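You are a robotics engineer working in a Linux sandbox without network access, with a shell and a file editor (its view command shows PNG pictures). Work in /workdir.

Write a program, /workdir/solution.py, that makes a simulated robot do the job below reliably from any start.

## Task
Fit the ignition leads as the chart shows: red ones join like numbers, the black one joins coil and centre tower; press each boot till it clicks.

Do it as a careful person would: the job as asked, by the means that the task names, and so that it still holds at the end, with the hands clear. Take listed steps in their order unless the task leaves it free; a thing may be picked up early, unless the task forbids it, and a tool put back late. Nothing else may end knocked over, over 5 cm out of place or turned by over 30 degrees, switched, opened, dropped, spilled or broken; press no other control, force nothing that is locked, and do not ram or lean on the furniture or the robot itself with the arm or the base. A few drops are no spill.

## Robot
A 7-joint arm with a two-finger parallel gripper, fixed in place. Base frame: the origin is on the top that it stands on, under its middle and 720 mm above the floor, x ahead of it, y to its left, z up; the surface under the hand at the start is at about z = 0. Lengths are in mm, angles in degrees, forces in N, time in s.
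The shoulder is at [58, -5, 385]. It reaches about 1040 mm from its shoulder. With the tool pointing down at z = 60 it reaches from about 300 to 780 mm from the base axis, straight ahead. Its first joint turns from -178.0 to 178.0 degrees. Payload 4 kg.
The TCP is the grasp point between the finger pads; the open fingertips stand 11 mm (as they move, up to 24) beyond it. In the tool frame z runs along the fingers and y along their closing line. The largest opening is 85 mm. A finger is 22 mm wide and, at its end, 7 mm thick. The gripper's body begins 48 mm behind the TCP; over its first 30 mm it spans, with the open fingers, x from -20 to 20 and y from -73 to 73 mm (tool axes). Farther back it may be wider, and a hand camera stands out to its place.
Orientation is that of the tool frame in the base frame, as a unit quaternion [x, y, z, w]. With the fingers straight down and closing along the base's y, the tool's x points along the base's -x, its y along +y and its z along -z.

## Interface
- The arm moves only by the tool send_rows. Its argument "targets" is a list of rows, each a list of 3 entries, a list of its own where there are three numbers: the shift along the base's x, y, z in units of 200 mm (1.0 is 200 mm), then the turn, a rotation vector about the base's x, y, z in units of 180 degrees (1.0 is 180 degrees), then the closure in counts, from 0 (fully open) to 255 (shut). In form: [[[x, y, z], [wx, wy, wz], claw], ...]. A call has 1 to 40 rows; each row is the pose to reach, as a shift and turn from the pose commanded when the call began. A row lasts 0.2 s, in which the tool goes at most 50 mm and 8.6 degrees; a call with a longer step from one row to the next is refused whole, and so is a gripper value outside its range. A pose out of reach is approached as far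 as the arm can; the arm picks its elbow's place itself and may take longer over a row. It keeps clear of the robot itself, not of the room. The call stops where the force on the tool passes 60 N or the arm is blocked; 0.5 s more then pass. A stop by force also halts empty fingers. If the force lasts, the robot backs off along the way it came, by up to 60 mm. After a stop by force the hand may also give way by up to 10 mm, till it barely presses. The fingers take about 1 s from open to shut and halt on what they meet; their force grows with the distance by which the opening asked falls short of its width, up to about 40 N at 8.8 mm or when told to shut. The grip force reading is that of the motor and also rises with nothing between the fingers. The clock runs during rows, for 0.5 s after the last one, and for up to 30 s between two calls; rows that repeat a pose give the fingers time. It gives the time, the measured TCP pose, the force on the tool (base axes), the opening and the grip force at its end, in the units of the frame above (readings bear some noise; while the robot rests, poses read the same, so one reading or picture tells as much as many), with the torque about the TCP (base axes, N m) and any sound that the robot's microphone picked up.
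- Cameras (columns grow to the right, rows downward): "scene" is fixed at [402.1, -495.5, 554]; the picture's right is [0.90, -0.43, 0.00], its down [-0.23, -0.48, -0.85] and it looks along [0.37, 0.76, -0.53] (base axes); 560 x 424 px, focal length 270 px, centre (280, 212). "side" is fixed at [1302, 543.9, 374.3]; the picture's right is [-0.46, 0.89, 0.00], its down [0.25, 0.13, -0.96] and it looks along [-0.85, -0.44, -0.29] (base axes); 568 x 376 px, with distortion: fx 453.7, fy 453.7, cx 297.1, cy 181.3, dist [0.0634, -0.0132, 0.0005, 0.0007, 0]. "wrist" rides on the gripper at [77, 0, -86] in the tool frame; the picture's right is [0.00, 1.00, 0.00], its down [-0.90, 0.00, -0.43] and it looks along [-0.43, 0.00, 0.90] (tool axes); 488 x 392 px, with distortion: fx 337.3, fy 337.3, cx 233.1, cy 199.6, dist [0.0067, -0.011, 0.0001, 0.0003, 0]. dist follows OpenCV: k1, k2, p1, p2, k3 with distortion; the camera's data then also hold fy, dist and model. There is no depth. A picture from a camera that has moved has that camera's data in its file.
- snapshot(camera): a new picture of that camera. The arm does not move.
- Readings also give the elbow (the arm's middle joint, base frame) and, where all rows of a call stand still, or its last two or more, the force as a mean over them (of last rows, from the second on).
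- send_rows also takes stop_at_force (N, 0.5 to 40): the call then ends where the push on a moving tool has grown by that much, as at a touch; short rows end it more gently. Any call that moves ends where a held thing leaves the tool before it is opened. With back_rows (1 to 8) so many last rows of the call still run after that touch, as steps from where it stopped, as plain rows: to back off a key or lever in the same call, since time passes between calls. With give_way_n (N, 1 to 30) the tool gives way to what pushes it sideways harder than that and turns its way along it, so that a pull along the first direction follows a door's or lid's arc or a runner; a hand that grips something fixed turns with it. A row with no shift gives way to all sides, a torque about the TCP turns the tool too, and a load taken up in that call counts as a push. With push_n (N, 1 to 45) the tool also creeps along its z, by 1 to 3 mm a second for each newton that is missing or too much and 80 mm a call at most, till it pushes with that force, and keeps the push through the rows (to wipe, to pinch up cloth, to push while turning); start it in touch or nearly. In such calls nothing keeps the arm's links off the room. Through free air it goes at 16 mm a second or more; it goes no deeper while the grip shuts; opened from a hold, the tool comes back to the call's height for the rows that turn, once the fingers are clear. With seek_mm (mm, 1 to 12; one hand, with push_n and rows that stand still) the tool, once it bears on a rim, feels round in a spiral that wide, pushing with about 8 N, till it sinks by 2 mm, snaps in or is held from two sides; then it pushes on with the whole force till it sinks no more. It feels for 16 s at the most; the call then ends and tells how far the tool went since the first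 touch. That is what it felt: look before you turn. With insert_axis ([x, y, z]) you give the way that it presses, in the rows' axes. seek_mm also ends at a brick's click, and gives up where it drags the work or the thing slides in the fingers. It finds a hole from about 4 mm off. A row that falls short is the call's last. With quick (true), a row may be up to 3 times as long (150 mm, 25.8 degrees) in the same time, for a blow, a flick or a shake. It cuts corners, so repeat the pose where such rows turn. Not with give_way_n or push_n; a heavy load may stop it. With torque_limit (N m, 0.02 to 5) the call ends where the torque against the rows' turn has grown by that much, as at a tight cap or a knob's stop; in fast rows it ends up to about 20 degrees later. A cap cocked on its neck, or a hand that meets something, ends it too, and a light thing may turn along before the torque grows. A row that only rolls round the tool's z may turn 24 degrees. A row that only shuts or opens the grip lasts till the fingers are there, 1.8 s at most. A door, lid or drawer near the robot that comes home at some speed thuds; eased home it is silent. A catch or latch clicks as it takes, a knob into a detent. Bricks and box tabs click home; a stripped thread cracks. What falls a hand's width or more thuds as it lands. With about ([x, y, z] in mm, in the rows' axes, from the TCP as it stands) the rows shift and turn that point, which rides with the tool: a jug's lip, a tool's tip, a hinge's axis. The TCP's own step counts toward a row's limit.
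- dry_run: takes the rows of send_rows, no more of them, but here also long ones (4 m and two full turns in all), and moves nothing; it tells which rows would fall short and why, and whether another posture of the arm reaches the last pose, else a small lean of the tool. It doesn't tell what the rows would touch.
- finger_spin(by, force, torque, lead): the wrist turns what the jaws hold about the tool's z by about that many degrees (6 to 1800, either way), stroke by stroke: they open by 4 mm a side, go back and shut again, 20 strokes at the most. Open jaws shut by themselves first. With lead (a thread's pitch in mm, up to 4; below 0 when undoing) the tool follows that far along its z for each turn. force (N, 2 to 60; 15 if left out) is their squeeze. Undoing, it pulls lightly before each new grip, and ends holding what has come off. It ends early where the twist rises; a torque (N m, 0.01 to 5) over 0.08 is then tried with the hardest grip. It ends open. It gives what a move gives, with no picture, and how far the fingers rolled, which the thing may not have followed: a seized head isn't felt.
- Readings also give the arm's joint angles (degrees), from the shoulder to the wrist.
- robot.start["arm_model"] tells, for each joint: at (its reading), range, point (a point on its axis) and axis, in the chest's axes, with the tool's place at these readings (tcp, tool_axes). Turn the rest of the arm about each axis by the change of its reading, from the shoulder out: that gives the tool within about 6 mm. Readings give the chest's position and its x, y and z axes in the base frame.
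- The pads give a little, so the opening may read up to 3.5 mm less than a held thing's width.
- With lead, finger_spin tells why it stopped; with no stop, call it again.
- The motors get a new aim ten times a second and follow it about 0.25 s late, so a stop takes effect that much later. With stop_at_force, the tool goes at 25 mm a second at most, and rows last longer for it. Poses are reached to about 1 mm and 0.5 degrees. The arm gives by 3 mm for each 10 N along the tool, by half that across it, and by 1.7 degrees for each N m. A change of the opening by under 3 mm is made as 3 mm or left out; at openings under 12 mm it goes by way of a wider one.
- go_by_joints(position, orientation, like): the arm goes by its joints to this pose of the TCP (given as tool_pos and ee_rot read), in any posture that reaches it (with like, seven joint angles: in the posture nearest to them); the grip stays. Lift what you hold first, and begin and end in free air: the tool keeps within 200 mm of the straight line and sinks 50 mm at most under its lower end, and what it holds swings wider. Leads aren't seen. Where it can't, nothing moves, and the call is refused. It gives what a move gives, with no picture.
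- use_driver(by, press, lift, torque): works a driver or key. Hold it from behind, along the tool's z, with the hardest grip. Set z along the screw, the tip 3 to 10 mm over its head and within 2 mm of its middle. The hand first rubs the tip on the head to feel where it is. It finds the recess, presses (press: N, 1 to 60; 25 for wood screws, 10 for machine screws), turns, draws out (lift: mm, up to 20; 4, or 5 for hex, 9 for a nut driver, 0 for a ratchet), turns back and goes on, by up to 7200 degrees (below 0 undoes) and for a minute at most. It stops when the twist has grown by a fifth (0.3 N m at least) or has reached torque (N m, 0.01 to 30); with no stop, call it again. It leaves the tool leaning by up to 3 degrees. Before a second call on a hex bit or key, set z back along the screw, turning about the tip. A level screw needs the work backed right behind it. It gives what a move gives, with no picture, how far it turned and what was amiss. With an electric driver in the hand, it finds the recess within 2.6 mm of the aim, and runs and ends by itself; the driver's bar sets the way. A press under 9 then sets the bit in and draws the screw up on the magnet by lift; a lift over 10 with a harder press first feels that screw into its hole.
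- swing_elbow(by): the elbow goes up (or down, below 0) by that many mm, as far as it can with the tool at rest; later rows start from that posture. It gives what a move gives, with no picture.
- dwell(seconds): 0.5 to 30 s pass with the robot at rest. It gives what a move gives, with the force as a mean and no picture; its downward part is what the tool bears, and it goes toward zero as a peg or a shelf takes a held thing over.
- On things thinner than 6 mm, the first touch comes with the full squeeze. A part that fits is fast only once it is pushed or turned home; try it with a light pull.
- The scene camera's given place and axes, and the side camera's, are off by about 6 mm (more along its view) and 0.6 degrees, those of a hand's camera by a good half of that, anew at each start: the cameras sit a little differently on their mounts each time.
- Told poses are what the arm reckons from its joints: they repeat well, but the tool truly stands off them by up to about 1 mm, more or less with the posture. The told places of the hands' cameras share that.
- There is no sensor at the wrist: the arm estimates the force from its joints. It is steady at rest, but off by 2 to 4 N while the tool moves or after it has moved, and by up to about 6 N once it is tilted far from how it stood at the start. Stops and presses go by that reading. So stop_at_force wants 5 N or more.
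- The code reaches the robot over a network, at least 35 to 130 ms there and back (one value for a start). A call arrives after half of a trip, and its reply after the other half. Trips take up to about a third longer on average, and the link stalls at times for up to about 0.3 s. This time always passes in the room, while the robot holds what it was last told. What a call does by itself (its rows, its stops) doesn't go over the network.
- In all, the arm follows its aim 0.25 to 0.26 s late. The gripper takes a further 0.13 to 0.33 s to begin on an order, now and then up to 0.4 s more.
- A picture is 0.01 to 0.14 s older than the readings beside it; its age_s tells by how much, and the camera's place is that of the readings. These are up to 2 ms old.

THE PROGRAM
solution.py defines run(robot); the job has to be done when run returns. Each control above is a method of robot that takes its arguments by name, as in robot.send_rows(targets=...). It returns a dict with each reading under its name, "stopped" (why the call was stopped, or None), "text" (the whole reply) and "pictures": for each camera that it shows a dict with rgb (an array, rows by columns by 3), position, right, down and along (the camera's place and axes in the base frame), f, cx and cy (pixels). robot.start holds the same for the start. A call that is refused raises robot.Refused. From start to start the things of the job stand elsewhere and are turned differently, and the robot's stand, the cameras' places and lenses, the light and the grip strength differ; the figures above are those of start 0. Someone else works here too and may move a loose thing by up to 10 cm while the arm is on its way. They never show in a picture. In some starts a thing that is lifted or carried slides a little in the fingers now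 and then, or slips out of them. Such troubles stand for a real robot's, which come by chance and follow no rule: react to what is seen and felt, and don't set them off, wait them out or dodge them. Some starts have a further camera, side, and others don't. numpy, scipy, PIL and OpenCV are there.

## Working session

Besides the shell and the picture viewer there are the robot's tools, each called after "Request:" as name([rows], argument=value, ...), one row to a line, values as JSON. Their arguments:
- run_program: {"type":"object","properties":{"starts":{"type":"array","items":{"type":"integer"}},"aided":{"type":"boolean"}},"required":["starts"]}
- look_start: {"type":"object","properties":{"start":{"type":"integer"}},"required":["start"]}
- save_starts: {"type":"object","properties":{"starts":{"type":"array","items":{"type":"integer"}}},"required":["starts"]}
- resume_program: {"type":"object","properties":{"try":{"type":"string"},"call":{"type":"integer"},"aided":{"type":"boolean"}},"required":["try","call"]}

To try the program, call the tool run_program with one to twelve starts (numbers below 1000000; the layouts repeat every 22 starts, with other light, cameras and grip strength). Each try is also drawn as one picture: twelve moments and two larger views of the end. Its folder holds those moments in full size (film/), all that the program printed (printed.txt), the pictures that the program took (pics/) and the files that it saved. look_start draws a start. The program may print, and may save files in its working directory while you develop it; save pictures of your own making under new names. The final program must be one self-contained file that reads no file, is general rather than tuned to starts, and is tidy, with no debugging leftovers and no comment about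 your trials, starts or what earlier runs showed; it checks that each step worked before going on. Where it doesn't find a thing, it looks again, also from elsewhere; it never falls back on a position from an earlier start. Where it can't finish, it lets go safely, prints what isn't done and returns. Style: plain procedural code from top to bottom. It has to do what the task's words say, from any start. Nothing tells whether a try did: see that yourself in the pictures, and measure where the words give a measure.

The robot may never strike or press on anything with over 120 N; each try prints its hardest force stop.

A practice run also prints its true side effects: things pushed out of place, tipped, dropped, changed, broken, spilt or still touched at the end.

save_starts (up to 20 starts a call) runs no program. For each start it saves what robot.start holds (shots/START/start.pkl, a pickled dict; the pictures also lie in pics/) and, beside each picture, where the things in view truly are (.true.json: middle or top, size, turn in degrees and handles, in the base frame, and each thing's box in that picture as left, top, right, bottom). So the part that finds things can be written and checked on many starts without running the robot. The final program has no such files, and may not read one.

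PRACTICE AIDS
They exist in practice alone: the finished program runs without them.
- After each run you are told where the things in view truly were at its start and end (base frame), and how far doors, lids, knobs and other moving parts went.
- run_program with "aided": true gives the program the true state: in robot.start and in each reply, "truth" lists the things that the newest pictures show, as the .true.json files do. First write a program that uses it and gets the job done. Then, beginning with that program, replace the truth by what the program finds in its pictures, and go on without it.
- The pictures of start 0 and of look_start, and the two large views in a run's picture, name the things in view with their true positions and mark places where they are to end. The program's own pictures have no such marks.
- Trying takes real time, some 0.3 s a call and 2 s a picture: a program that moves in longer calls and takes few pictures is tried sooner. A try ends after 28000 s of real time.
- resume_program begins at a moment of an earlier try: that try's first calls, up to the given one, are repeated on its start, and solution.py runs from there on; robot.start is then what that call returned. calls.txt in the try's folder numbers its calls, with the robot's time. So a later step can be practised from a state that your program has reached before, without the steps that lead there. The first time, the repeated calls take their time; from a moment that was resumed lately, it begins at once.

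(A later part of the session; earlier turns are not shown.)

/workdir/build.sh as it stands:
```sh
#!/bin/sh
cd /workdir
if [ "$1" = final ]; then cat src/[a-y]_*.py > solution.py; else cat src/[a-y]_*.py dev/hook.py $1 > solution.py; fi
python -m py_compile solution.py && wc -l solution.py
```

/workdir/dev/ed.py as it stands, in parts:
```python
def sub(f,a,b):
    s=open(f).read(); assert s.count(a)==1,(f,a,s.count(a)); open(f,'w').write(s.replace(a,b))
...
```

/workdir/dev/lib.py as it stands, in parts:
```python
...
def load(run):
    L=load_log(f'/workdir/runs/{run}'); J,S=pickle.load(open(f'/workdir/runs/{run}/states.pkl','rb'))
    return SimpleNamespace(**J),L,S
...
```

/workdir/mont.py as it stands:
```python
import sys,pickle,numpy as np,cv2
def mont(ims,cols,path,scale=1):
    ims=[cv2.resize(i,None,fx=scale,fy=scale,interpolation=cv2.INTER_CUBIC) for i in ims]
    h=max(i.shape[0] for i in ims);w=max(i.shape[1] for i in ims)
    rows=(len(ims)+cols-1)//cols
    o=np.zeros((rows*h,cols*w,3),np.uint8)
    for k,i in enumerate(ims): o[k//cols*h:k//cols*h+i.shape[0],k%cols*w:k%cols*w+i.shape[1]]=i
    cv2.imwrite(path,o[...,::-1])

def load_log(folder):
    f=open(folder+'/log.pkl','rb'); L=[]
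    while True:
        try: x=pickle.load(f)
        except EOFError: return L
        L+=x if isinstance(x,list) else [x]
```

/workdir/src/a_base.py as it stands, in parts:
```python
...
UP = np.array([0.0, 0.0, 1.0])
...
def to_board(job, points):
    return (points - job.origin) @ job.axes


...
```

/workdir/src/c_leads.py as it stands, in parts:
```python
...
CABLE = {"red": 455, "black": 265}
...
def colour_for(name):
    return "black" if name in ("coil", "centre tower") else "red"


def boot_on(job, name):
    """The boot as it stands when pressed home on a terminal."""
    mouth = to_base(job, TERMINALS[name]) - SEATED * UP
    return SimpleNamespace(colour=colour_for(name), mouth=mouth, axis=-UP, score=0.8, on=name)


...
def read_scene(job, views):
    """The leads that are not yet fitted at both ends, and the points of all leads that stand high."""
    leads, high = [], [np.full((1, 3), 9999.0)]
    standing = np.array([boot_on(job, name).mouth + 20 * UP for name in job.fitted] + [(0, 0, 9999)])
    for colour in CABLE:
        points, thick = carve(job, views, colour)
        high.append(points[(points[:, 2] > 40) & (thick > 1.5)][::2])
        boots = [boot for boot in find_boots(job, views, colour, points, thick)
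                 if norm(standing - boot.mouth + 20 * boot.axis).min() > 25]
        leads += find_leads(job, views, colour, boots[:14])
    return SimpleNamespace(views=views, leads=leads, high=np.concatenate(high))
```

```bash
cd /workdir && grep -E "plan_fit|look_closely|take|press|above| ! |black" runs/016_start0/dev.txt | cut -c1-210 | head -48; cat dev/show.py; cat dev/lib.py; cat dev/t11.py
```

```text
        black 21  0.91 [-164.  -95.    8.] z0.00 |  0.87 [ 198. -124.    8.] z0.00
  36.8 plan_fit [pic 10, cpu 0.6] plug 4 mouth [-305. -267.    8.] slant 45 roll -0 depth 6.5 open 30 head 80 trail -33 e0 long 0 grasp 0.0 cost 3.4
  53.3 look_closely [pic 13, cpu 0.3] True score 0.92 moved [1.9 0.5 0. ] open 30 err [0.3 0.4 0.5] tilt 90 true 90
  58.2 take [pic 13, cpu 0.0] True w 16.9 miss [ 0.3 -0.4  0.1] held [ 8.8  0.  33.9] 45.0
  67.8   above [pic 14]  w 16.4 true-model centre [ 0.3  0.2 -0.6] tilt 0
  79.0 press [pic 14, cpu 0.0] home 3.0:0,0,0 6.4:1,0,0 9.5:2,0,3 13.2:2,0,4 14.7:0,-1,10 15.8:0,0,15 20.6:0,0,14*
        black 27  0.90 [-164.  -95.    8.] z0.00 |  0.86 [ 198. -123.    8.] z0.00
  98.3 plan_fit [pic 18, cpu 0.2] tower 4 mouth [ 181. -215.    6.] slant 55 roll 9 depth 6.5 open 30 head 50 trail -171 e0 long 0 grasp 2.1 cost 20.6
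 116.2 look_closely [pic 21, cpu 0.3] True score 0.87 moved [-0.   1.2 -0. ] open 30 err [-0.2 -0.3  0. ] tilt 48 true 48
 121.4 take [pic 21, cpu 0.0] True w 17.7 miss [ 0.8  0.1 -1. ] held [ 5.1  0.  36.2] 55.3
 130.5   above [pic 22]  w 17.7 true-model centre [ 0.6  0.2 -0.3] tilt 1
 141.5 press [pic 22, cpu 0.0] home 3.5:0,0,0 6.3:0,0,0 8.9:0,1,4 12.5:0,1,5 13.8:-1,0,9 15.1:-3,-1,14 18.9:-2,-1,14*
        black 22  0.91 [-165.  -95.    8.] z0.00 |  0.86 [ 198. -124.    8.] z0.00
 162.0 plan_fit [pic 26, cpu 0.4] plug 3 mouth [-261. -177.    8.] slant 35 roll -0 depth 6.5 open 30 head 100 trail -16 e0 long 0 grasp 1.0 cost 1.4
 177.7 look_closely [pic 29, cpu 0.3] True score 0.92 moved [1.6 0.7 0. ] open 30 err [-0.4  0.9  0.5] tilt 90 true 90
 182.8 take [pic 29, cpu 0.0] True w 16.4 miss [-0.4 -0.4 -0.6] held [13.   0.  32.1] 35.3
 193.1   above [pic 30]  w 16.9 true-model centre [-0.7  0.5 -0.1] tilt 1
 203.1 press [pic 30, cpu 0.0] home 2.9:0,0,0 6.7:1,0,0 9.3:2,0,3 13.0:1,0,3 14.7:1,-1,9 19.0:1,0,11*
        black 19  0.92 [-164.  -96.    8.] z0.00 |  0.90 [ 198. -124.    8.] z0.00
 221.8 plan_fit [pic 34, cpu 0.2] tower 3 mouth [ 153. -136.    6.] slant 45 roll -27 depth 6.5 open 30 head 50 trail -172 e0 long 0 grasp 5.3 cost 13.3
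 237.0 look_closely [pic 37, cpu 0.3] True score 0.85 moved [-0.3  0.9 -0.1] open 30 err [-0.4  0.3 -0.1] tilt 48 true 49
 241.9 take [pic 37, cpu 0.0] True w 17.9 miss [ 0.4 -0.9 -0.5] held [ 8.8  0.  34.3] 45.3
 250.1   above [pic 38]  w 17.9 true-model centre [ 1.1 -0.  -0. ] tilt 1
 261.0 press [pic 38, cpu 0.0] home 2.7:0,0,0 6.3:-1,0,1 8.8:0,1,5 12.4:0,1,5 14.0:-1,-1,11 14.8:-2,-1,16 18.9:0,-2,15*
        black 31  0.90 [-164.  -96.    8.] z0.00 |  0.82 [ 198. -124.    8.] z0.00
 281.2 plan_fit [pic 42, cpu 0.4] centre tower mouth [ 198. -124.    8.] slant 45 roll 0 depth 6.5 open 30 head 80 trail -165 e1 long 0 grasp 2.7 cost 10.1
 295.7 look_closely [pic 45, cpu 0.3] True score 0.88 moved [ 0.1 -0.5  0. ] open 30 err [-0.7 -1.4  0.5] tilt 90 true 90
 300.6 take [pic 45, cpu 0.0] True w 16.4 miss [ 0.3 -0.1 -0.8] held [ 8.8  0.  34.6] 45.0
 314.8   above [pic 46]  w 16.9 true-model centre [2.  1.2 1.3] tilt 1
 324.4 press [pic 46, cpu 0.0] home 3.6:0,0,0 6.2:1,2,2 8.1:0,0,5 11.2:0,0,6 12.6:-1,0,12 17.2:0,0,11*
        black -222 centre tower 0.80 [  0.   0. 102.] z-1.00 |  0.54 [-228.   15.   35.] z-0.73
 345.1 plan_fit [pic 50, cpu 0.4] coil mouth [-228.   15.   35.] slant 25 roll -0 depth 4.5 open 30 head 60 trail 180 e0 long 1 grasp 427.0 cost 1015.8
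        black -261 centre tower 0.80 [  0.   0. 102.] z-1.00 |  0.46 [-221.   -3.   40.] z-0.96
 358.3 plan_fit [pic 53, cpu 0.3] coil mouth [-221.   -3.   40.] slant 55 roll 7 depth 6.5 open 30 head 80 trail 180 e0 long 0 grasp 39.2 cost 51.9
 375.4 look_closely [pic 56, cpu 0.3] False score 0.46 moved [0. 0. 0.] open 30 err [ -9.9  -4.3 -41. ] tilt 17 true 41
        black -195 centre tower 0.80 [  0.   0. 102.] z-1.00 |  0.54 [-218.   19.   34.] z-0.68
 390.2 plan_fit [pic 60, cpu 0.5] coil mouth [-218.   19.   34.] slant 25 roll 9 depth 4.5 open 30 head 70 trail 180 e0 long 0 grasp 485.3 cost 1139.2
        black -288 centre tower 0.80 [  0.   0. 102.] z-1.00 |  0.48 [-192.    7.   50.] z-0.92
 404.9 plan_fit [pic 63, cpu 0.5] coil mouth [-192.    7.   50.] slant 55 roll -22 depth 4.5 open 30 head 80 trail 180 e0 long 0 grasp 19.0 cost 110.5
        black -100 centre tower 0.80 [  0.   0. 102.] z-1.00
 419.6 plan_fit [pic 67, cpu 0.0] None
        black -282 centre tower 0.80 [  0.   0. 102.] z-1.00 |  0.60 [-194.   20.   37.] z-0.91
 433.7 plan_fit [pic 70, cpu 0.2] coil mouth [-194.   20.   37.] slant 55 roll -5 depth 6.5 open 30 head 80 trail 180 e0 long 0 grasp 258.6 cost 521.5
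        black -285 centre tower 0.80 [  0.   0. 102.] z-1.00 |  0.44 [-240.   -8.   65.] z-0.80
 447.9 plan_fit [pic 74, cpu 0.2] coil mouth [-240.   -8.   65.] slant 45 roll 35 depth 6.5 open 30 head 80 trail 180 e0 long 0 grasp 12.6 cost 17.9
        black -100 centre tower 0.80 [  0.   0. 102.] z-1.00
 462.1 plan_fit [pic 77, cpu 0.0] None
        black -258 centre tower 0.80 [  0.   0. 102.] z-1.00 |  0.62 [-221.   19.   36.] z-0.75
import sys; sys.path[:0]=['dev','.']
from mont import *
L=load_log(sys.argv[1])
ids=eval(sys.argv[2]) if len(sys.argv)>2 else range(len(L))
ims=[]
for k in ids:
    im=L[k]['rgb'].copy(); cv2.putText(im,str(k),(4,18),0,.6,(255,255,255),2); ims.append(im)
mont(ims,int(sys.argv[3]) if len(sys.argv)>3 else 4,'m.png',float(sys.argv[4]) if len(sys.argv)>4 else .85)
import sys,glob,pickle,time
sys.path[:0]=['/workdir','/workdir/dev']
from mont import mont, load_log
for f in sorted(glob.glob('/workdir/src/[a-y]_*.py')): exec(compile(open(f).read(),f,'exec'))
np.set_printoptions(suppress=True,precision=1,linewidth=200)
def load(run):
    L=load_log(f'/workdir/runs/{run}'); J,S=pickle.load(open(f'/workdir/runs/{run}/states.pkl','rb'))
    return SimpleNamespace(**J),L,S
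def view_of(job,p):
    job.at,job.at_r,job.opening=p['P'],p['R'],p['opening']
    return find_colours(job,remounted(as_view(p),job.mount_error))
def views_of(job,L,s):
    job.fitted=set(s['fitted']); V=[view_of(job,L[k]) for k in s.get('ids',range(s['pic']-s['n'],s['pic']))]; job.failures=s.get('failures',[])
    job.joints,job.p,job.r=s['joints'],s['p'],s['r']
    return V
def overlay(job,V,leads,scale=1):
    ims=[]
    for v in V:
        im=v.rgb.copy()
        for n,l in enumerate(leads):
            col=[(0,255,0),(0,255,255),(255,0,255),(255,255,255),(0,0,255),(0,128,255)][n%6]
            c,r,_=project(v,l.cable)
            for a,b in zip(c,r): cv2.circle(im,(int(round(a)),int(round(b))),1,col,-1)
            for e in l.ends:
                c,r,_=project(v,np.array([e.mouth,e.mouth-45*e.axis])); cv2.line(im,(int(c[0]),int(r[0])),(int(c[1]),int(r[1])),col,1); cv2.circle(im,(int(c[0]),int(r[0])),3,col,1)
        ims.append(im)
    return ims
def from_pics(run):
    import json
    L=[]
    for f in sorted(glob.glob(f'/workdir/runs/{run}/pics/*_wrist.png')):
        p=json.load(open(f[:-4]+'.json')); p['rgb']=cv2.imread(f)[...,::-1].copy(); L.append(p)
    job=SimpleNamespace(fitted=set(),opening=85,failures=[])
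    v=as_view(L[0]); ref=pickle.load(open('/workdir/runs/014_start0/states.pkl','rb'))[0]
    for p in L:
        v=as_view(p); p['R']=v.axes@ref['camera_r'].T; p['P']=v.eye-p['R']@ref['camera_p']; p['opening']=85
    L=L[1:]
    import re
    x=[float(a) for a in re.findall(r'-?\d+\.\d*',open(f'/workdir/runs/{run}/dev.txt').readline().split('True')[1])]
    place_board(job,x[0],x[1],x[3]); raw=[as_view(p) for p in L[:7]]; calibrate(job,raw); read_light(job,[remounted(v,job.mount_error) for v in raw])
    return job,L
def show(job,o): return "%s mouth %s slant %d roll %.0f depth %.1f open %d head %d trail %d e%d long %d grasp %.1f cost %.1f" % (o.name, to_board(job, o.grasp.boot.mouth).round(), o.grasp.slant, np.degrees(np.arcsin(o.grasp.r[2,1])), o.grasp.depth, o.grasp.opening, o.heading, o.trail, o.early, o.grasp.long_way, o.grasp.cost, o.cost)
def breakdown(job,sc,o):
    g=o.grasp; cables=cables_apart_from(sc,line_of(o.lead)); cb=cables_beside(sc,g.boot)
    lift=way_up(g.p,g.r); carry=way_to_seat(job,*lift[0],o.seat,o.seat_r,o.trail if o.hangs_free else None,o.early)
    legs=[(w,cb,30,m) for w,m in zip(way_in(g.p,g.r,g.inward),(8,8,0,0))]+[(w,cables,17,2) for w in lift+carry]+[((o.seat,o.seat_r),cables,24,1)]+[(w,cables,24,0) for w in way_out(o.seat,o.seat_r)]
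    j=job.joints; last=(job.p,job.r)
    for k,(w,c,op,m) in enumerate(legs):
        ps,rs=trail_of(last,[(w[0][None],w[1][None])],14,g.long_way if k==0 else 0); last=w
        j,room,links=follow(job.arm,j,ps,rs)
        print('     leg %d %s hand %.1f rigid %.1f arm %.0f low %.0f room %.0f %s'%(k,to_board(job,w[0]).round(),hand_cost(job,c,ps,rs,op,m).max(),hand_cost(job,NO_CABLES,ps,rs,op,m).max(),c.query(links)[0].min(),room_round(job,links[:,:,1:]).min(),room[0],j[0].round()))
from lib import *
for run in sys.argv[1].split():
    try: job,L,S=load(run)
    except Exception as e: continue
    print(run,[l.strip()[30:130] for l in open(f'runs/{run}/dev.txt') if 'plan_fit' in l and ('centre' in l or 'coil' in l)][:1])
    last=None; out=[]
    for k,p in enumerate(L):
        for t in p['truth'] or []:
            if t['name']=='black lead boot':
                c=to_board(job,np.array(t['centre']))
                if c[2]>50 and norm(c[:2])>100 and norm(c[:2]-(145,0))>20 and (last is None or norm(c-last)>4):
                    out.append('p%d t%d %s th%.0f tilt%d'%(k,p['t'],c.round(),np.degrees(np.arctan2(c[1],c[0])),t['tilt'])); last=c
    print('    ',' | '.join(out))
```

```bash
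cd /workdir && grep -v "is_bare" runs/016_start20/dev.txt | cut -c1-190 | head -100
```

```text
  22.9 calibrate [pic 6, cpu 0.4] True [ 406.  -202.3    0. ] 134.88 [-2.   1.9 -2.1 -3.1  5.1  1.7]
  33.1 read_scene [pic 10, cpu 3.4] scene 0 high 488
        red 3  0.93 [ 104. -137.    8.] z0.00 |  0.92 [-450. -139.    8.] z0.00
        red 12  0.92 [-514. -188.    8.] z0.00 |  0.87 [  25. -279.   24.] z0.04
        red 30  0.93 [-351. -250.    8.] z0.00 |  0.74 [ 201. -196.    8.] z0.00
        red 285  0.95 [ 291. -143.    8.] z0.00
        black 9  0.92 [-150.  -91.    8.] z0.00 |  0.91 [ 212. -122.    8.] z0.00
  33.1 plan_fit [pic 10, cpu 0.5] tower 4 mouth [ 291. -143.    8.] slant 55 roll -12 depth 4.5 open 30 head 130 trail -107 e0 long 0 grasp -79.1 cost -9.1
  47.0 look_closely [pic 12, cpu 0.2] True score 0.97 moved [-1.  -0.5  0. ] open 30 err [-0.5  0.1  0.5] tilt 90 true 90
  51.7 take [pic 12, cpu 0.0] True w 17.7 miss [-0.9 -0.2 -0.2] held [ 4.5  0.  37.5] 55.4
  63.3   above [pic 13]  w 17.7 true-model centre [ 0.1 -0.6 -0.5] tilt 1
  73.1 press [pic 13, cpu 0.0] home 2.9:0,1,0 7.2:0,1,1 9.8:1,0,5 13.4:0,-1,6 14.9:0,0,12 19.0:0,0,12*
  90.9   ! None ['heard: thud, thud'] [-0.6  0.8 -1.5] [-41.4  23.9  18.8  69.1 -38.9  95.9 103. ] [-90.8  -0.2 496.2]
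  95.3 read_scene [pic 17, cpu 3.6] scene 1 high 542
        red -100 tower 4 0.80 [23. 23. 94.] z-1.00
        red -9  0.96 [-351. -250.    8.] z0.00 |  0.95 [ 201. -196.    8.] z0.00
        red -8  0.95 [-513. -173.    8.] z0.00 |  0.94 [  33. -254.    8.] z0.00
        red -3  0.95 [-450. -139.    8.] z0.00 |  0.94 [ 105. -137.    8.] z0.00
        black 2  0.93 [ 213. -122.    8.] z0.00 |  0.92 [-150.  -91.    8.] z0.00
  95.3 plan_fit [pic 17, cpu 0.0] None
 111.3 read_scene [pic 20, cpu 5.1] scene 2 high 2415
        red -100 tower 4 0.80 [23. 23. 94.] z-1.00
        red 11  0.96 [-351. -250.    8.] z0.00 |  0.95 [ 201. -196.    8.] z0.00
        red 12  0.95 [-513. -173.    8.] z0.00 |  0.94 [  33. -254.    8.] z0.00
        red 16  0.95 [-450. -139.    8.] z0.00 |  0.94 [ 105. -137.    8.] z0.00
        black 16  0.92 [-150.  -91.    8.] z0.00 |  0.90 [ 212. -122.    8.] z0.00
 111.3 plan_fit [pic 20, cpu 0.0] None
 125.9 read_scene [pic 24, cpu 3.5] scene 3 high 640
        red -100 tower 4 0.80 [23. 23. 94.] z-1.00
        red -12  0.97 [-350. -250.    8.] z0.00 |  0.96 [ 200. -196.    8.] z0.00
        red -11  0.96 [  33. -254.    8.] z0.00 |  0.96 [-515. -174.    8.] z0.00
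        red -8  0.96 [-449. -139.    8.] z0.00 |  0.96 [ 104. -136.    8.] z0.00
        black -5  0.95 [ 212. -122.    8.] z0.00 |  0.94 [-150.  -91.    8.] z0.00
 125.9 plan_fit [pic 24, cpu 0.0] None
 140.7 read_scene [pic 27, cpu 3.5] scene 4 high 625
        red -319 tower 4 0.80 [23. 23. 94.] z-1.00 |  0.76 [-361.   72.    8.] z-0.58
        red -11  0.97 [-514. -173.    8.] z0.00 |  0.96 [  33. -254.    8.] z0.00
        red -9  0.97 [-350. -250.    8.] z0.00 |  0.95 [ 200. -196.    8.] z0.00
        red -7  0.96 [-449. -139.    8.] z0.00 |  0.95 [ 105. -136.    8.] z0.00
        black 5  0.93 [ 212. -122.    8.] z0.00 |  0.93 [-149.  -91.    8.] z0.00
 140.7 plan_fit [pic 27, cpu 0.2] plug 4 mouth [-361.   72.    8.] slant 55 roll 0 depth 4.5 open 30 head 80 trail 8 e0 long 0 grasp 214.1 cost 263.9
 153.9 read_scene [pic 31, cpu 3.3] scene 5 high 664
        red -100 tower 4 0.80 [23. 23. 94.] z-1.00
        red -12  0.97 [-351. -250.    8.] z0.00 |  0.96 [ 201. -196.    8.] z0.00
        red -9  0.96 [  33. -254.    8.] z0.00 |  0.95 [-513. -173.    8.] z0.00
        red -7  0.96 [-450. -139.    8.] z0.00 |  0.95 [ 105. -136.    8.] z0.00
        black -2  0.94 [ 212. -122.    8.] z0.00 |  0.94 [-150.  -91.    8.] z0.00
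 153.9 plan_fit [pic 31, cpu 0.0] None
 171.2 read_scene [pic 34, cpu 4.2] scene 6 high 719
        red -347 tower 4 0.80 [23. 23. 94.] z-1.00 |  0.93 [-363.   73.    7.] z-0.58
        red 8  0.95 [-450. -139.    8.] z0.00 |  0.95 [ 105. -136.    8.] z0.00
        red 8  0.97 [-351. -250.    8.] z0.00 |  0.96 [ 200. -196.    8.] z0.00
        red 10  0.96 [  33. -254.    8.] z0.00 |  0.95 [-513. -173.    8.] z0.00
        black 5  0.94 [ 212. -122.    8.] z0.00 |  0.93 [-150.  -91.    8.] z0.00
 171.2 plan_fit [pic 34, cpu 0.2] plug 4 mouth [-363.   73.    7.] slant 45 roll 10 depth 4.5 open 30 head 90 trail 8 e0 long 0 grasp 323.2 cost 462.8
 184.3 read_scene [pic 38, cpu 3.5] scene 7 high 632
        red -100 tower 4 0.80 [23. 23. 94.] z-1.00
        red -9  0.96 [-513. -173.   11.] z0.07 |  0.95 [  33. -254.    8.] z0.00
        red -7  0.96 [-351. -250.    8.] z0.00 |  0.94 [ 200. -196.    8.] z0.00
        red -3  0.95 [-450. -138.    8.] z0.00 |  0.94 [ 105. -136.    8.] z0.00
        black 2  0.93 [-150.  -90.    8.] z0.00 |  0.92 [ 212. -122.    8.] z0.00
 184.3 plan_fit [pic 38, cpu 0.0] None
 198.1 read_scene [pic 41, cpu 3.3] scene 8 high 464
        red -217 tower 4 0.80 [23. 23. 94.] z-1.00 |  0.60 [-324.   54.   40.] z0.62
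        red -7  0.95 [  33. -254.    8.] z0.00 |  0.95 [-515. -173.    8.] z0.00
        red -4  0.95 [-351. -250.    8.] z0.00 |  0.94 [ 201. -196.    8.] z0.00
        red -2  0.94 [ 105. -136.    8.] z0.00 |  0.94 [-450. -139.    8.] z0.00
        black 8  0.92 [-150.  -91.    8.] z0.00 |  0.92 [ 212. -122.    8.] z0.00
 198.1 plan_fit [pic 41, cpu 0.2] plug 4 mouth [-324.   54.   40.] slant 25 roll -28 depth 6.5 open 23 head 100 trail 8 e0 long 0 grasp 954.9 cost 1439.8
 211.1 read_scene [pic 45, cpu 3.2] scene 9 high 637
        red -100 tower 4 0.80 [23. 23. 94.] z-1.00
        red -11  0.96 [-514. -173.    8.] z0.00 |  0.96 [  33. -254.    8.] z0.00
        red -11  0.97 [-351. -250.    8.] z0.00 |  0.95 [ 200. -196.    8.] z0.00
        red -9  0.96 [-450. -139.    8.] z0.00 |  0.96 [ 105. -136.    8.] z0.00
        black -0  0.94 [ 212. -122.    8.] z0.00 |  0.93 [-150.  -91.    8.] z0.00
 211.1 plan_fit [pic 45, cpu 0.0] None
 226.3 read_scene [pic 48, cpu 4.5] scene 10 high 649
        red -346 tower 4 0.80 [23. 23. 94.] z-1.00 |  0.93 [-363.   72.    7.] z-0.58
        red 5  0.96 [ 105. -136.    8.] z0.00 |  0.95 [-450. -139.    8.] z0.00
        red 9  0.96 [-514. -173.    8.] z0.00 |  0.96 [  33. -254.    8.] z0.00
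        red 9  0.97 [-351. -250.    8.] z0.00 |  0.95 [ 200. -196.    8.] z0.00
        black 7  0.94 [ 212. -122.    8.] z0.00 |  0.92 [-150.  -91.    8.] z0.00
 226.3 plan_fit [pic 48, cpu 0.2] plug 4 mouth [-363.   72.    7.] slant 55 roll 0 depth 4.5 open 30 head 80 trail 8 e0 long 0 grasp 388.0 cost 470.5
 240.2 read_scene [pic 52, cpu 3.2] scene 11 high 585
        red -100 tower 4 0.80 [23. 23. 94.] z-1.00
        red -12  0.97 [-351. -250.    8.] z0.00 |  0.96 [ 201. -196.    8.] z0.00
        red -10  0.96 [  33. -254.    8.] z0.00 |  0.95 [-514. -173.    8.] z0.00
        red -5  0.95 [ 105. -136.    8.] z0.00 |  0.95 [-450. -139.    8.] z0.00
        black 1  0.93 [-150.  -91.    8.] z0.00 |  0.93 [ 212. -122.    8.] z0.00
 240.2 plan_fit [pic 52, cpu 0.0] None
 254.6 read_scene [pic 55, cpu 3.8] scene 12 high 438
        red -325 tower 4 0.80 [23. 23. 94.] z-1.00 |  0.78 [-361.   71.    8.] z-0.59
        red -9  0.96 [-351. -250.    8.] z0.00 |  0.95 [ 201. -196.    8.] z0.00
        red -7  0.96 [  33. -254.    8.] z0.00 |  0.94 [-514. -173.    8.] z0.00
        red -4  0.95 [-450. -139.    8.] z0.00 |  0.94 [ 105. -136.    8.] z0.00
        black 5  0.93 [-150.  -91.    8.] z0.00 |  0.92 [ 212. -122.    8.] z0.00
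 254.6 plan_fit [pic 55, cpu 0.2] plug 4 mouth [-361.   71.    8.] slant 55 roll 0 depth 4.5 open 30 head 80 trail 8 e0 long 0 grasp 207.3 cost 254.7
 267.2 read_scene [pic 59, cpu 3.2] scene 13 high 660
        red -100 tower 4 0.80 [23. 23. 94.] z-1.00
        red -12  0.97 [-511. -172.   14.] z0.07 |  0.95 [  34. -254.    8.] z0.00
```

```bash
cd /workdir && export OMP_NUM_THREADS=1 OPENBLAS_NUM_THREADS=1 && python dev/t11.py "016_start0 016_start1 016_start2 016_start4 016_start6 016_start7 016_start10 016_start11 016_start12 016_start15 016_start19 016_start20"; python dev/show.py runs/016_start0 "[47,48,49,50,51,52,53,54,55]" 3 1.0; cp m.png m2.png; python dev/show.py runs/016_start20 "[10,12,13,14,15,16,17,32,33]" 3 1.0
```

```text
016_start0 ['4] centre tower mouth [ 198. -124.    8.] slant 45 roll 0 depth 6.5 open 30 head 80 trail -165 e1 lo']
     p46 t314 [-202.  -14.  121.] th-176 tilt35 | p47 t338 [-211.  -14.  105.] th-176 tilt41
016_start1 ['4] centre tower mouth [-126. -101.    8.] slant 25 roll 0 depth 6.5 open 30 head 110 trail -165 e1 l']
     p52 t374 [-174.   -4.  131.] th-179 tilt20
016_start2 ['4] centre tower mouth [222. -94.   8.] slant 45 roll -12 depth 4.5 open 30 head 110 trail -165 e0 lo']
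     p45 t327 [-210.  -10.  125.] th-177 tilt36
016_start4 ['4] centre tower mouth [-104.  -90.    8.] slant 25 roll 12 depth 4.5 open 30 head 110 trail -145 e0 ']
     p45 t313 [-173.   -6.  114.] th-178 tilt17 | p46 t351 [-217.  -10.  103.] th-177 tilt41
016_start6 ['5] centre tower mouth [234. -98.   8.] slant 45 roll -12 depth 4.5 open 30 head 80 trail -165 e1 lon']
     p46 t316 [-221.    2.  161.] th180 tilt45 | p47 t341 [-218.   -5.  140.] th-179 tilt43
016_start7 ['3] centre tower mouth [-148. -101.    8.] slant 15 roll 0 depth 6.5 open 30 head 90 trail -165 e1 lo']
     p46 t315 [-203.  -12.  127.] th-177 tilt35 | p54 t396 [-160. -108.   96.] th-146 tilt34
016_start10 ['3] centre tower mouth [192. -95.   8.] slant 45 roll 0 depth 6.5 open 30 head 80 trail -165 e1 long ']
     p52 t360 [-212.   -9.  139.] th-178 tilt41 | p60 t422 [-216.  -10.  110.] th-177 tilt43
016_start11 ['4] centre tower mouth [210. -90.   8.] slant 45 roll -12 depth 4.5 open 30 head 80 trail -165 e1 lon']
     p46 t314 [-214.   -7.  141.] th-178 tilt42
016_start12 ['7] centre tower mouth [  96. -146.   24.] slant 15 roll -36 depth 6.5 open 30 head 80 trail -165 e1 ']
     p48 t312 [-102. -181.  138.] th-119 tilt39 | p49 t334 [ -91. -153.   60.] th-121 tilt26 | p50 t336 [-107. -184.  108.] th-120 tilt44 | p51 t337 [-104. -173.   90.] th-121 tilt38
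016_start15 ['4] centre tower mouth [ 192. -149.    8.] slant 45 roll 12 depth 4.5 open 26 head 80 trail -165 e0 l']
     p45 t324 [-203.  -14.  121.] th-176 tilt37
016_start19 ['4] centre tower mouth [-214. -101.    8.] slant 25 roll 0 depth 6.5 open 30 head 110 trail -165 e0 l']
     p45 t339 [-207.  -10.  121.] th-177 tilt35
016_start20 ['3] centre tower mouth [-150.  -91.    8.] slant 25 roll 0 depth 6.5 open 30 head 110 trail -145 e0 l']
     p93 t503 [-205.  -19.  127.] th-175 tilt35 | p94 t528 [-208.  -17.   93.] th-175 tilt37
```

View /workdir/m2.png

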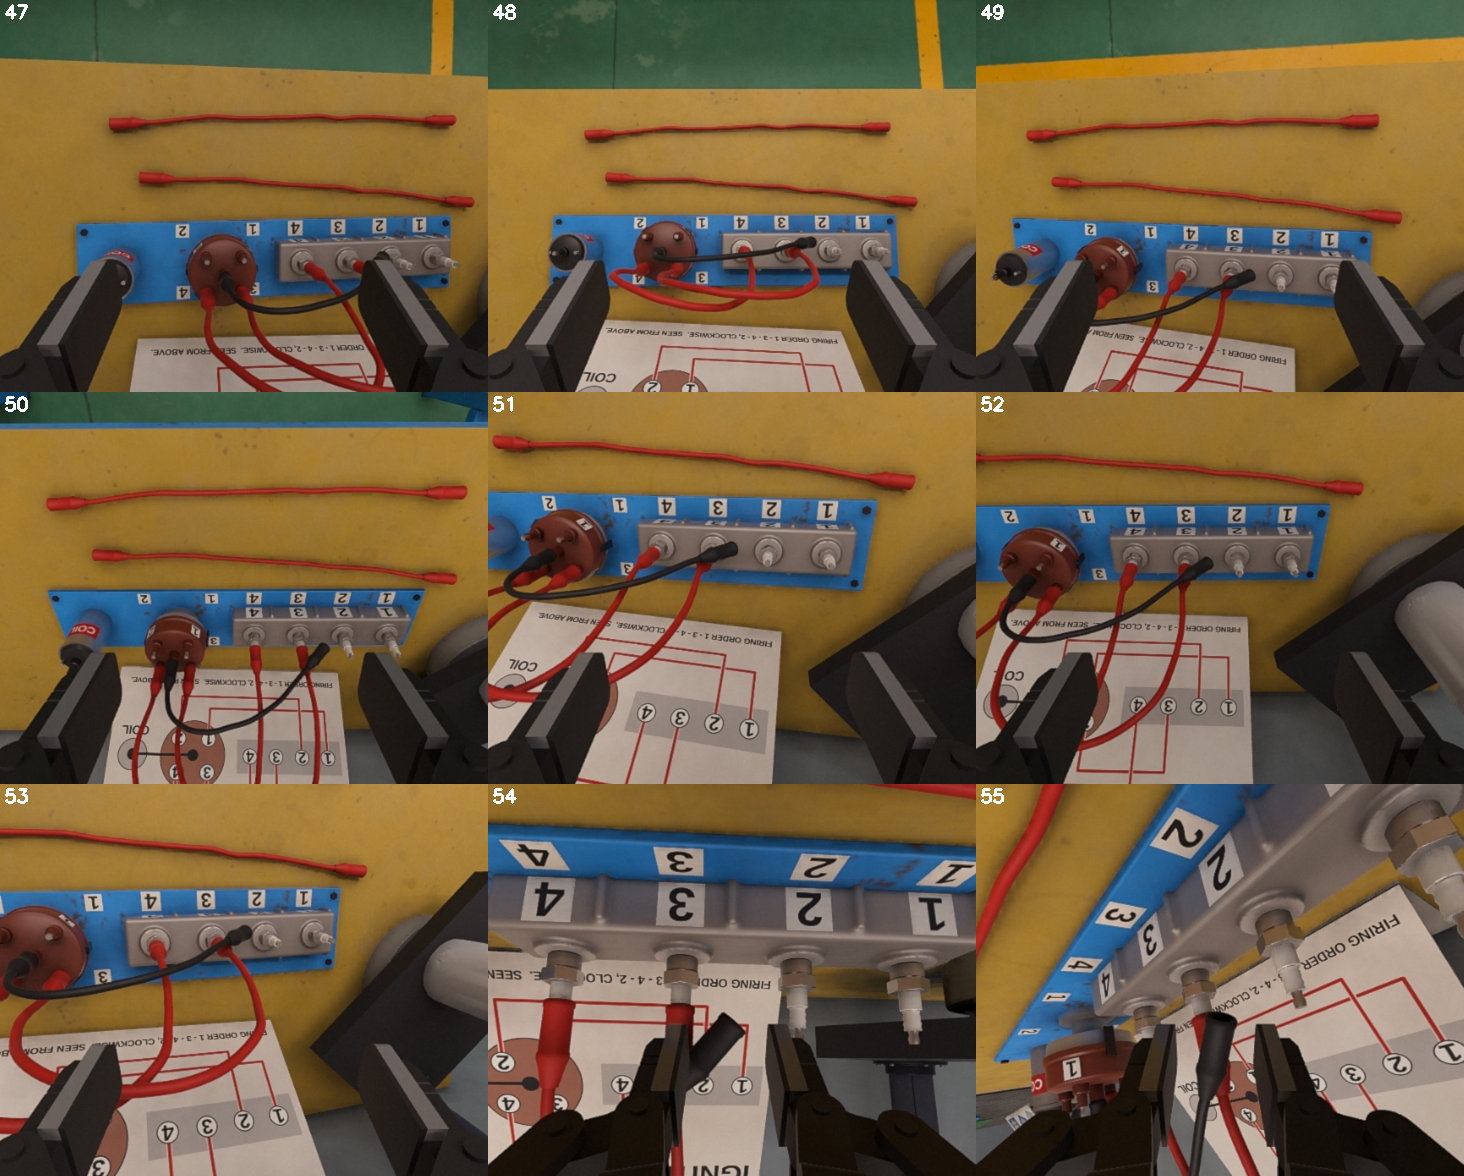

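View /workdir/m.png

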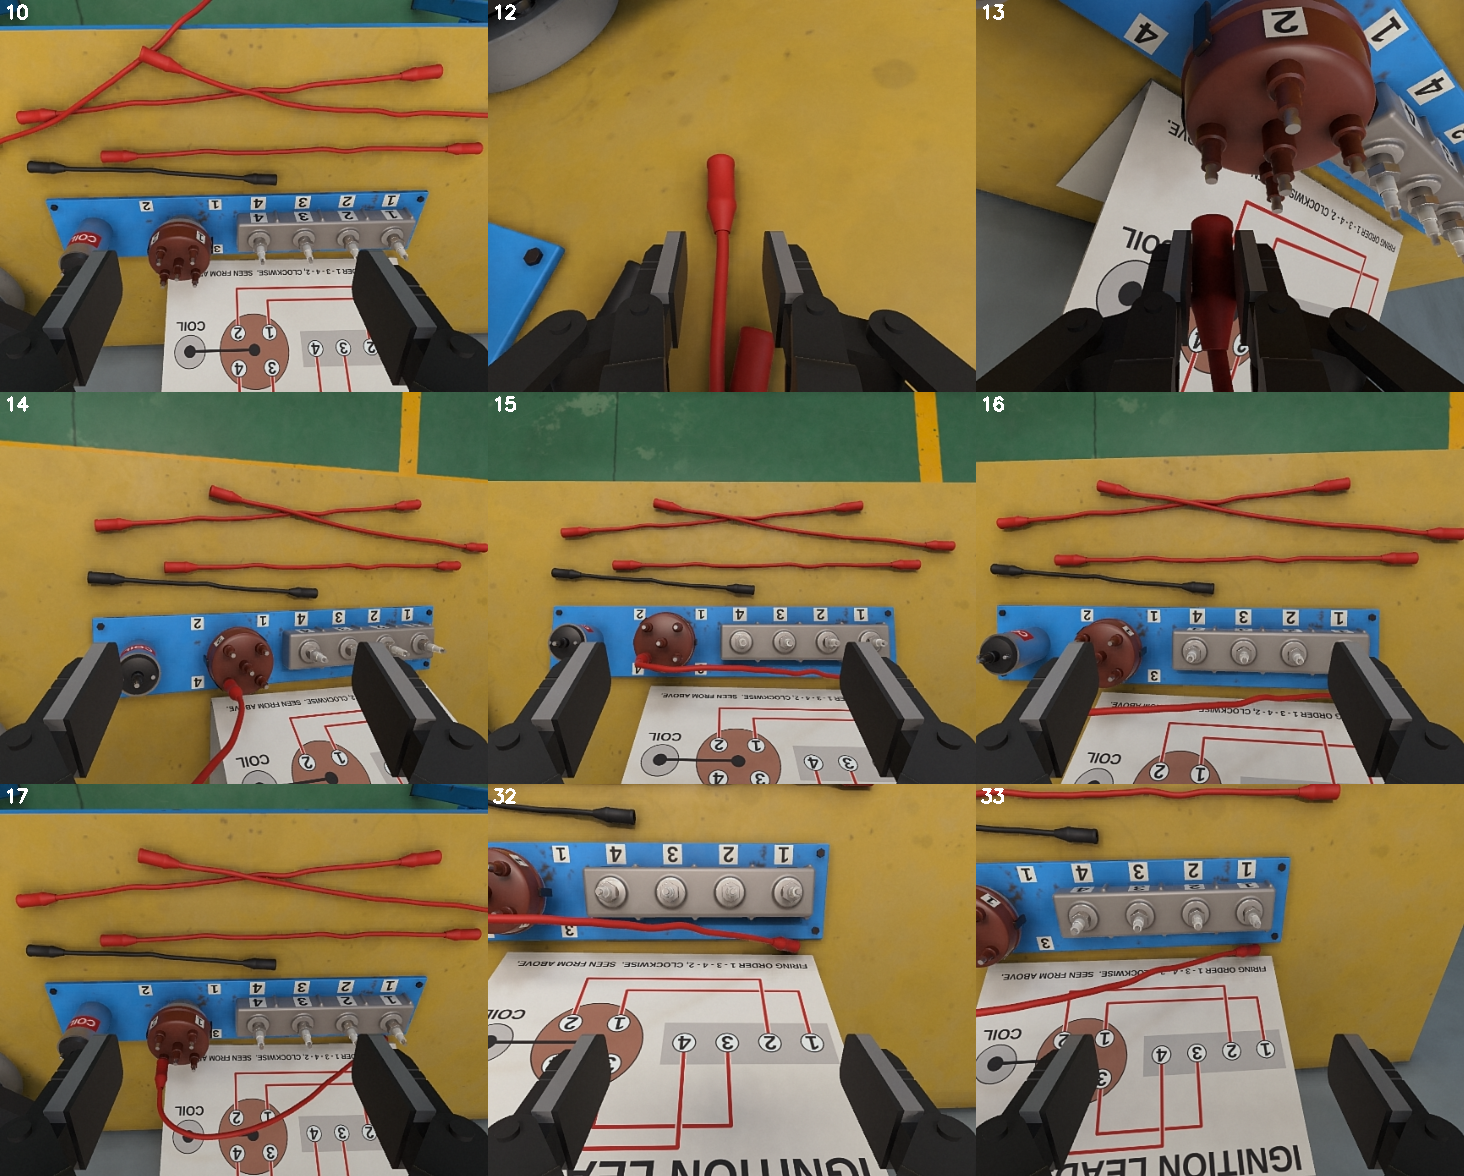

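```bash
cd /workdir && export OMP_NUM_THREADS=1 OPENBLAS_NUM_THREADS=1 && cat > dev/t18.py <<'E'
from lib import *
job,L,S=load(sys.argv[1])
for k in eval(sys.argv[2]):
    print(k,round(L[k]['t']),to_board(job,L[k]['P']).round())
    for t in L[k]['truth'] or []:
        if len(sys.argv)<4 or sys.argv[3] in t['name']: print('     ',t['name'],to_board(job,np.array(t['centre'])).round(),t.get('tilt'))
E
python dev/t18.py 016_start20 "[10,13,14,15,16,17]" red; ls runs/016_start20 runs/016_start20/film; sed -n 30,60p runs/016_start20/calls.txt | cut -c1-200
```

```text
10 33 [ -71. -270.  376.]
      red ignition lead [  54. -261.   -9.] None
      red lead boot [-103. -367. -137.] 31
      red lead boot [ 268. -151.    8.] 90
      red ignition lead [-238. -208.    8.] None
      red lead boot [-489. -189.    8.] 90
      red lead boot [   3. -268.   24.] 95
      red ignition lead [ -75. -222.    4.] None
      red lead boot [-325. -248.    8.] 90
      red lead boot [ 176. -198.    8.] 90
      red ignition lead [-172. -138.    4.] None
      red lead boot [-424. -140.    8.] 90
      red lead boot [  80. -137.    8.] 90
13 63 [ 35.   9. 169.]
      red ignition lead [   5. -143.  148.] None
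      red lead boot [  15. -320.  -17.] 42
      red lead boot [ 24.  22. 161.] 1
      red ignition lead [-238. -205.    7.] None
      red lead boot [-488. -176.    9.] 91
      red lead boot [  10. -248.    8.] 90
      red ignition lead [ -75. -222.    4.] None
      red lead boot [-325. -248.    8.] 90
      red lead boot [ 176. -198.    8.] 90
      red ignition lead [-172. -138.    4.] None
      red lead boot [-424. -140.    8.] 90
      red lead boot [  80. -137.    8.] 90
14 89 [ 103. -107.  426.]
      red ignition lead [ 94.  -2. 343.] None
      red lead boot [ 60. -85. 545.] 134
      red lead boot [ 23.  23. 119.] 2
      red ignition lead [-238. -205.    7.] None
      red lead boot [-488. -176.    9.] 91
      red lead boot [  10. -248.    8.] 90
      red ignition lead [ -75. -222.    4.] None
      red lead boot [-325. -248.    8.] 90
      red lead boot [ 176. -198.    8.] 90
      red ignition lead [-172. -138.    4.] None
      red lead boot [-424. -140.    8.] 90
      red lead boot [  80. -137.    8.] 90
15 91 [-91.  -0. 496.]
      red ignition lead [-146.   36.  154.] None
      red lead boot [-343.   66.   22.] 53
      red lead boot [ 23.  24. 119.] 3
      red ignition lead [-238. -205.    7.] None
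      red lead boot [-488. -176.    9.] 91
      red lead boot [  10. -248.    8.] 90
      red ignition lead [ -75. -222.    4.] None
      red lead boot [-325. -248.    8.] 90
      red lead boot [ 176. -198.    8.] 90
      red ignition lead [-172. -138.    4.] None
      red lead boot [-424. -140.    8.] 90
      red lead boot [  80. -137.    8.] 90
16 93 [-178.  -71.  422.]
      red ignition lead [-146.   33.  153.] None
      red lead boot [-343.   66.   22.] 54
      red lead boot [ 23.  24. 119.] 3
      red ignition lead [-238. -205.    7.] None
      red lead boot [-488. -176.    9.] 91
      red lead boot [  10. -248.    8.] 90
      red ignition lead [ -75. -222.    4.] None
      red lead boot [-325. -248.    8.] 90
      red lead boot [ 176. -198.    8.] 90
      red ignition lead [-172. -138.    4.] None
      red lead boot [-424. -140.    8.] 90
      red lead boot [  80. -137.    8.] 90
17 95 [ -71. -269.  377.]
      red ignition lead [-146.   33.  153.] None
      red lead boot [-343.   66.   22.] 54
      red lead boot [ 23.  24. 119.] 3
      red ignition lead [-238. -205.    7.] None
      red lead boot [-488. -176.    9.] 91
      red lead boot [  10. -248.    8.] 90
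      red ignition lead [ -75. -222.    4.] None
      red lead boot [-325. -248.    8.] 90
      red lead boot [ 176. -198.    8.] 90
      red ignition lead [-172. -138.    4.] None
      red lead boot [-424. -140.    8.] 90
      red lead boot [  80. -137.    8.] 90
runs/016_start20:
calls.txt
dev.txt
film
film.png
log.pkl
pics
printed.txt
solution.py
states.pkl

runs/016_start20/film:
00_0s.png
01_41s.png
02_79s.png
03_102s.png
04_154s.png
05_232s.png
06_321s.png
07_443s.png
08_614s.png
09_728s.png
10_851s.png
11_954s.png
30 45.3 s snapshot
31 47.0 s send_rows
32 47.1 s snapshot
33 48.7 s send_rows
34 50.3 s send_rows
35 51.7 s send_rows
36 55.9 s send_rows
37 59.3 s send_rows
38 61.9 s send_rows
39 63.3 s send_rows
40 63.4 s snapshot
41 64.7 s send_rows
42 65.9 s send_rows
43 67.1 s send_rows
44 68.3 s send_rows
45 69.5 s send_rows
46 70.7 s send_rows
47 71.9 s send_rows
48 73.1 s send_rows
49 74.1 s send_rows
50 75.5 s send_rows
51 78.5 s send_rows
52 80.2 s send_rows
53 81.8 s send_rows
54 83.6 s send_rows
55 86.9 s go_by_joints
56 88.8 s send_rows
57 88.9 s snapshot
58 90.9 s send_rows
59 91.0 s snapshot
60 93.3 s send_rows
```

```bash
cd /workdir && python -c "
import cv2
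ims=[cv2.imread('runs/016_start20/film/'+f) for f in ('01_41s.png','02_79s.png','03_102s.png')]
print(ims[0].shape)
import numpy as np
cv2.imwrite('m.png',np.concatenate(ims[1:],1))
"
```

```text
(400, 640, 3)
```

View /workdir/m.png

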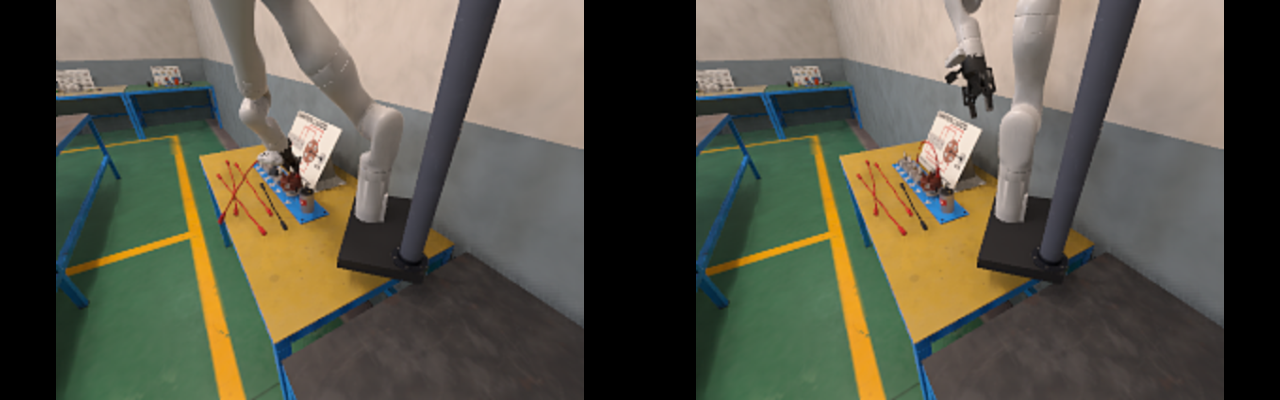

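```bash
cd /workdir && cp -r src dev/src_v3 && cat dev/ed.py && python - <<'E'
exec(open('dev/ed.py').read())
sub(C,'''    standing = np.array([boot_on(job, name).mouth + 20 * UP for name in job.fitted] + [(0, 0, 9999)])
    for colour in CABLE:
''','''    for colour in CABLE:
        standing = np.array([boot_on(job, name).mouth + 20 * UP for name in job.fitted if colour_for(name) == colour] + [(0, 0, 9999)])
''')
E
./build.sh; grep -B8 -A8 "306.9" runs/016_start1/dev.txt | cut -c1-330; grep -B6 -A3 "440.8 take" runs/016_start2/dev.txt | cut -c1-200;  grep -B3 -A3 "412.1 take" runs/016_start10/dev.txt | cut -c1-200; grep -A22 "312.* above" runs/016_start12/dev.txt | grep -v "red " | cut -c1-200
```

```text
def sub(f,a,b):
    s=open(f).read(); assert s.count(a)==1,(f,a,s.count(a)); open(f,'w').write(s.replace(a,b))
def between(f,a,b,new):
    s=open(f).read(); i=s.index(a); j=s.index(b,i) if b else len(s); open(f,'w').write(s[:i]+new+s[j:])
A,B,C,D,E,H=['/workdir/'+x for x in ('src/a_base.py','src/b_board.py','src/c_leads.py','src/d_plan.py','src/e_work.py','dev/hook.py')]
1335 solution.py
 256.1 press [pic 38, cpu 0.0] home 3.3:1,-1,0 6.6:0,-1,0 9.3:1,0,4 12.8:0,0,5 14.0:0,0,11 19.2:0,1,11*
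 275.5 read_scene [pic 42, cpu 2.0] scene 4 high 755
        red 1  0.96 [-399. -143.    8.] z0.00 |  0.94 [ 154. -151.    8.] z0.00
        red 2  0.95 [-270. -182.    8.] z0.00 |  0.94 [ 283. -193.    8.] z0.00
        black 39  0.87 [-126. -101.    8.] z0.00 |  0.84 [ 236. -101.    8.] z0.00
 275.5 plan_fit [pic 42, cpu 0.4] centre tower mouth [-126. -101.    8.] slant 25 roll 0 depth 6.5 open 30 head 110 trail -165 e1 long 0 grasp 14.0 cost 18.2
 287.5 look_closely [pic 44, cpu 0.2] True score 0.89 moved [1.1 0.5 0. ] open 30 err [-2.1  0.3  0.5] tilt 90 true 90
 292.2 take [pic 44, cpu 0.0] True w 16.3 miss [ 0.   0.3 -0.7] held [16.5 -0.  29.4] 25.1
 306.9   ! None ['out of reach, approached as far as the arm can: row 5 (row 5: joint 2, 7 at its end (1 is at the shoulder); short by 5.0 mm and 6.0 degrees)'] [ 1.8  0.  -0.5] [  28.8  125.9  143.8  109.2  -74.4  112.1 -175.2] [   2.1 -101.5  186.3]
 307.7   ! None ['out of reach, approached as far as the arm can: row 1 (row 1: joint 2, 7 at its end (1 is at the shoulder); short by 12.0 mm and 0.0 degrees)'] [-1.5 -2.4 -0.3] [  28.6  126.   146.2  108.3  -74.1  114.4 -175.4] [   6.6 -111.9  189.6]
 308.5   ! None ['out of reach, approached as far as the arm can: row 1 (row 1: joint 2, 7 at its end (1 is at the shoulder); short by 4.0 mm and 3.0 degrees)'] [-0.6 -1.9 -1.7] [  28.6  125.8  146.2  108.7  -74.2  114.3 -175.3] [   6.7 -111.8  191. ]
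 309.9   ! None ['heard: thud'] [-0.4 -2.  -1.5] [  28.6  125.8  146.2  108.7  -74.2  114.3 -175.3] [   6.6 -111.9  190.9]
 311.4 put_back [pic 44, cpu 0.0] 
 312.4   ! None ['out of reach, approached as far as the arm can: row 2 (row 2: joint 6, 7 at its end (1 is at the shoulder); short by 17.0 mm and 5.0 degrees)'] [ 0.7 -0.2 -2.3] [  29.8  110.8  149.8  100.5  -64.5  117.4 -175.2] [  19.5 -162.3  284.5]
 332.7 read_scene [pic 48, cpu 2.4] scene 5 high 758
        red 0  0.96 [ 281. -193.    8.] z0.00 |  0.95 [-272. -182.    8.] z0.00
        red 2  0.95 [-400. -142.    8.] z0.00 |  0.95 [ 154. -151.    8.] z0.00
 415.9 read_scene [pic 57, cpu 2.7] scene 6 high 1220
        red 30  0.89 [ 266. -153.    8.] z0.00 |  0.74 [-287. -130.    8.] z0.00
        red 45  0.96 [-432. -108.    8.] z0.00 |  0.57 [ 121. -136.   21.] z0.40
 415.9 plan_fit [pic 57, cpu 0.3] plug 2 mouth [-287. -130.    8.] slant 45 roll 0 depth 6.5 open 30 head 100 trail -16 e0 long 0 grasp 3.1 cost 3.6
 432.0 look_closely [pic 60, cpu 0.3] True score 0.78 moved [-0.2  1.5  0. ] open 30 err [ 0.2 -0.1 -0.5] tilt 90 true 91
 439.8 draw_aside [pic 60, cpu 0.0] [-0. -1. -0.]
 440.8 take [pic 60, cpu 0.0] False w 20.7 miss [ 3.6 -1.4 -3.8] held [ 8.8 -0.  34.2] 45.4
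 444.4 put_back [pic 60, cpu 0.0] 
 458.2 is_bare [pic 64, cpu 0.0] coil None
 458.2 read_scene [pic 64, cpu 3.1] scene 7 high 1027
        black -336 centre tower 0.80 [  0.   0. 102.] z-1.00 |  0.73 [-228.  -10.  122.] z-0.75
 392.4 plan_fit [pic 56, cpu 0.3] coil mouth [-228.  -10.  122.] slant 35 roll 35 depth 6.5 open 30 head 70 trail 180 e0 long 0 grasp 3.5 cost 8.2
 405.9 look_closely [pic 59, cpu 0.3] True score 0.91 moved [-1.2  0.7 -1.4] open 26 err [-1.   0.9  0.2] tilt 40 true 41
 412.1 take [pic 59, cpu 0.0] False w 8.8 miss [-0.2  0.3 -0.2] held [12.7 -0.  31.6] 35.4
 415.1 put_back [pic 59, cpu 0.0] 
 429.1 read_scene [pic 63, cpu 2.2] scene 7 high 2053
        red 0  0.97 [-482.  -68.    8.] z0.00 |  0.93 [  51. -209.    8.] z0.00
 312.4   above [pic 48]  w 17.9 true-model centre [ 1.8  0.3 -0.4] tilt 3
 322.0 press [pic 48, cpu 0.0] home 3.0:0,0,0 6.8:0,0,1 9.8:0,0,4 11.9:0,0,8 13.5:0,1,14 17.6:0,0,15*
 339.9 read_scene [pic 52, cpu 1.8] scene 6 high 1252
        black -100 centre tower 0.80 [  0.   0. 102.] z-1.00
 339.9 plan_fit [pic 52, cpu 0.0] None
 352.1 read_scene [pic 55, cpu 3.4] scene 7 high 1477
        black -100 centre tower 0.80 [  0.   0. 102.] z-1.00
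 352.1 plan_fit [pic 55, cpu 0.0] None
 364.1 read_scene [pic 59, cpu 1.8] scene 8 high 1329
        black -301 centre tower 0.80 [  0.   0. 102.] z-1.00 |  0.65 [-113. -184.   69.] z-0.83
 364.1 plan_fit [pic 59, cpu 0.2] coil mouth [-113. -184.   69.] slant 35 roll 0 depth 6.5 open 30 head 80 trail 180 e0 long 0 grasp 4.1 cost 14.6
 376.9 read_scene [pic 62, cpu 2.8] scene 9 high 1325
        black -308 centre tower 0.80 [  0.   0. 102.] z-1.00 |  0.68 [-113. -184.   70.] z-0.83
 376.9 plan_fit [pic 62, cpu 0.2] coil mouth [-113. -184.   70.] slant 35 roll 0 depth 6.5 open 30 head 80 trail 180 e0 long 0 grasp 3.0 cost 12.9
 391.7 look_closely [pic 65, cpu 0.3] True score 0.76 moved [-0.2  2.1  1.5] open 30 err [ 1.1 -0.7  0.3] tilt 37 true 38
```

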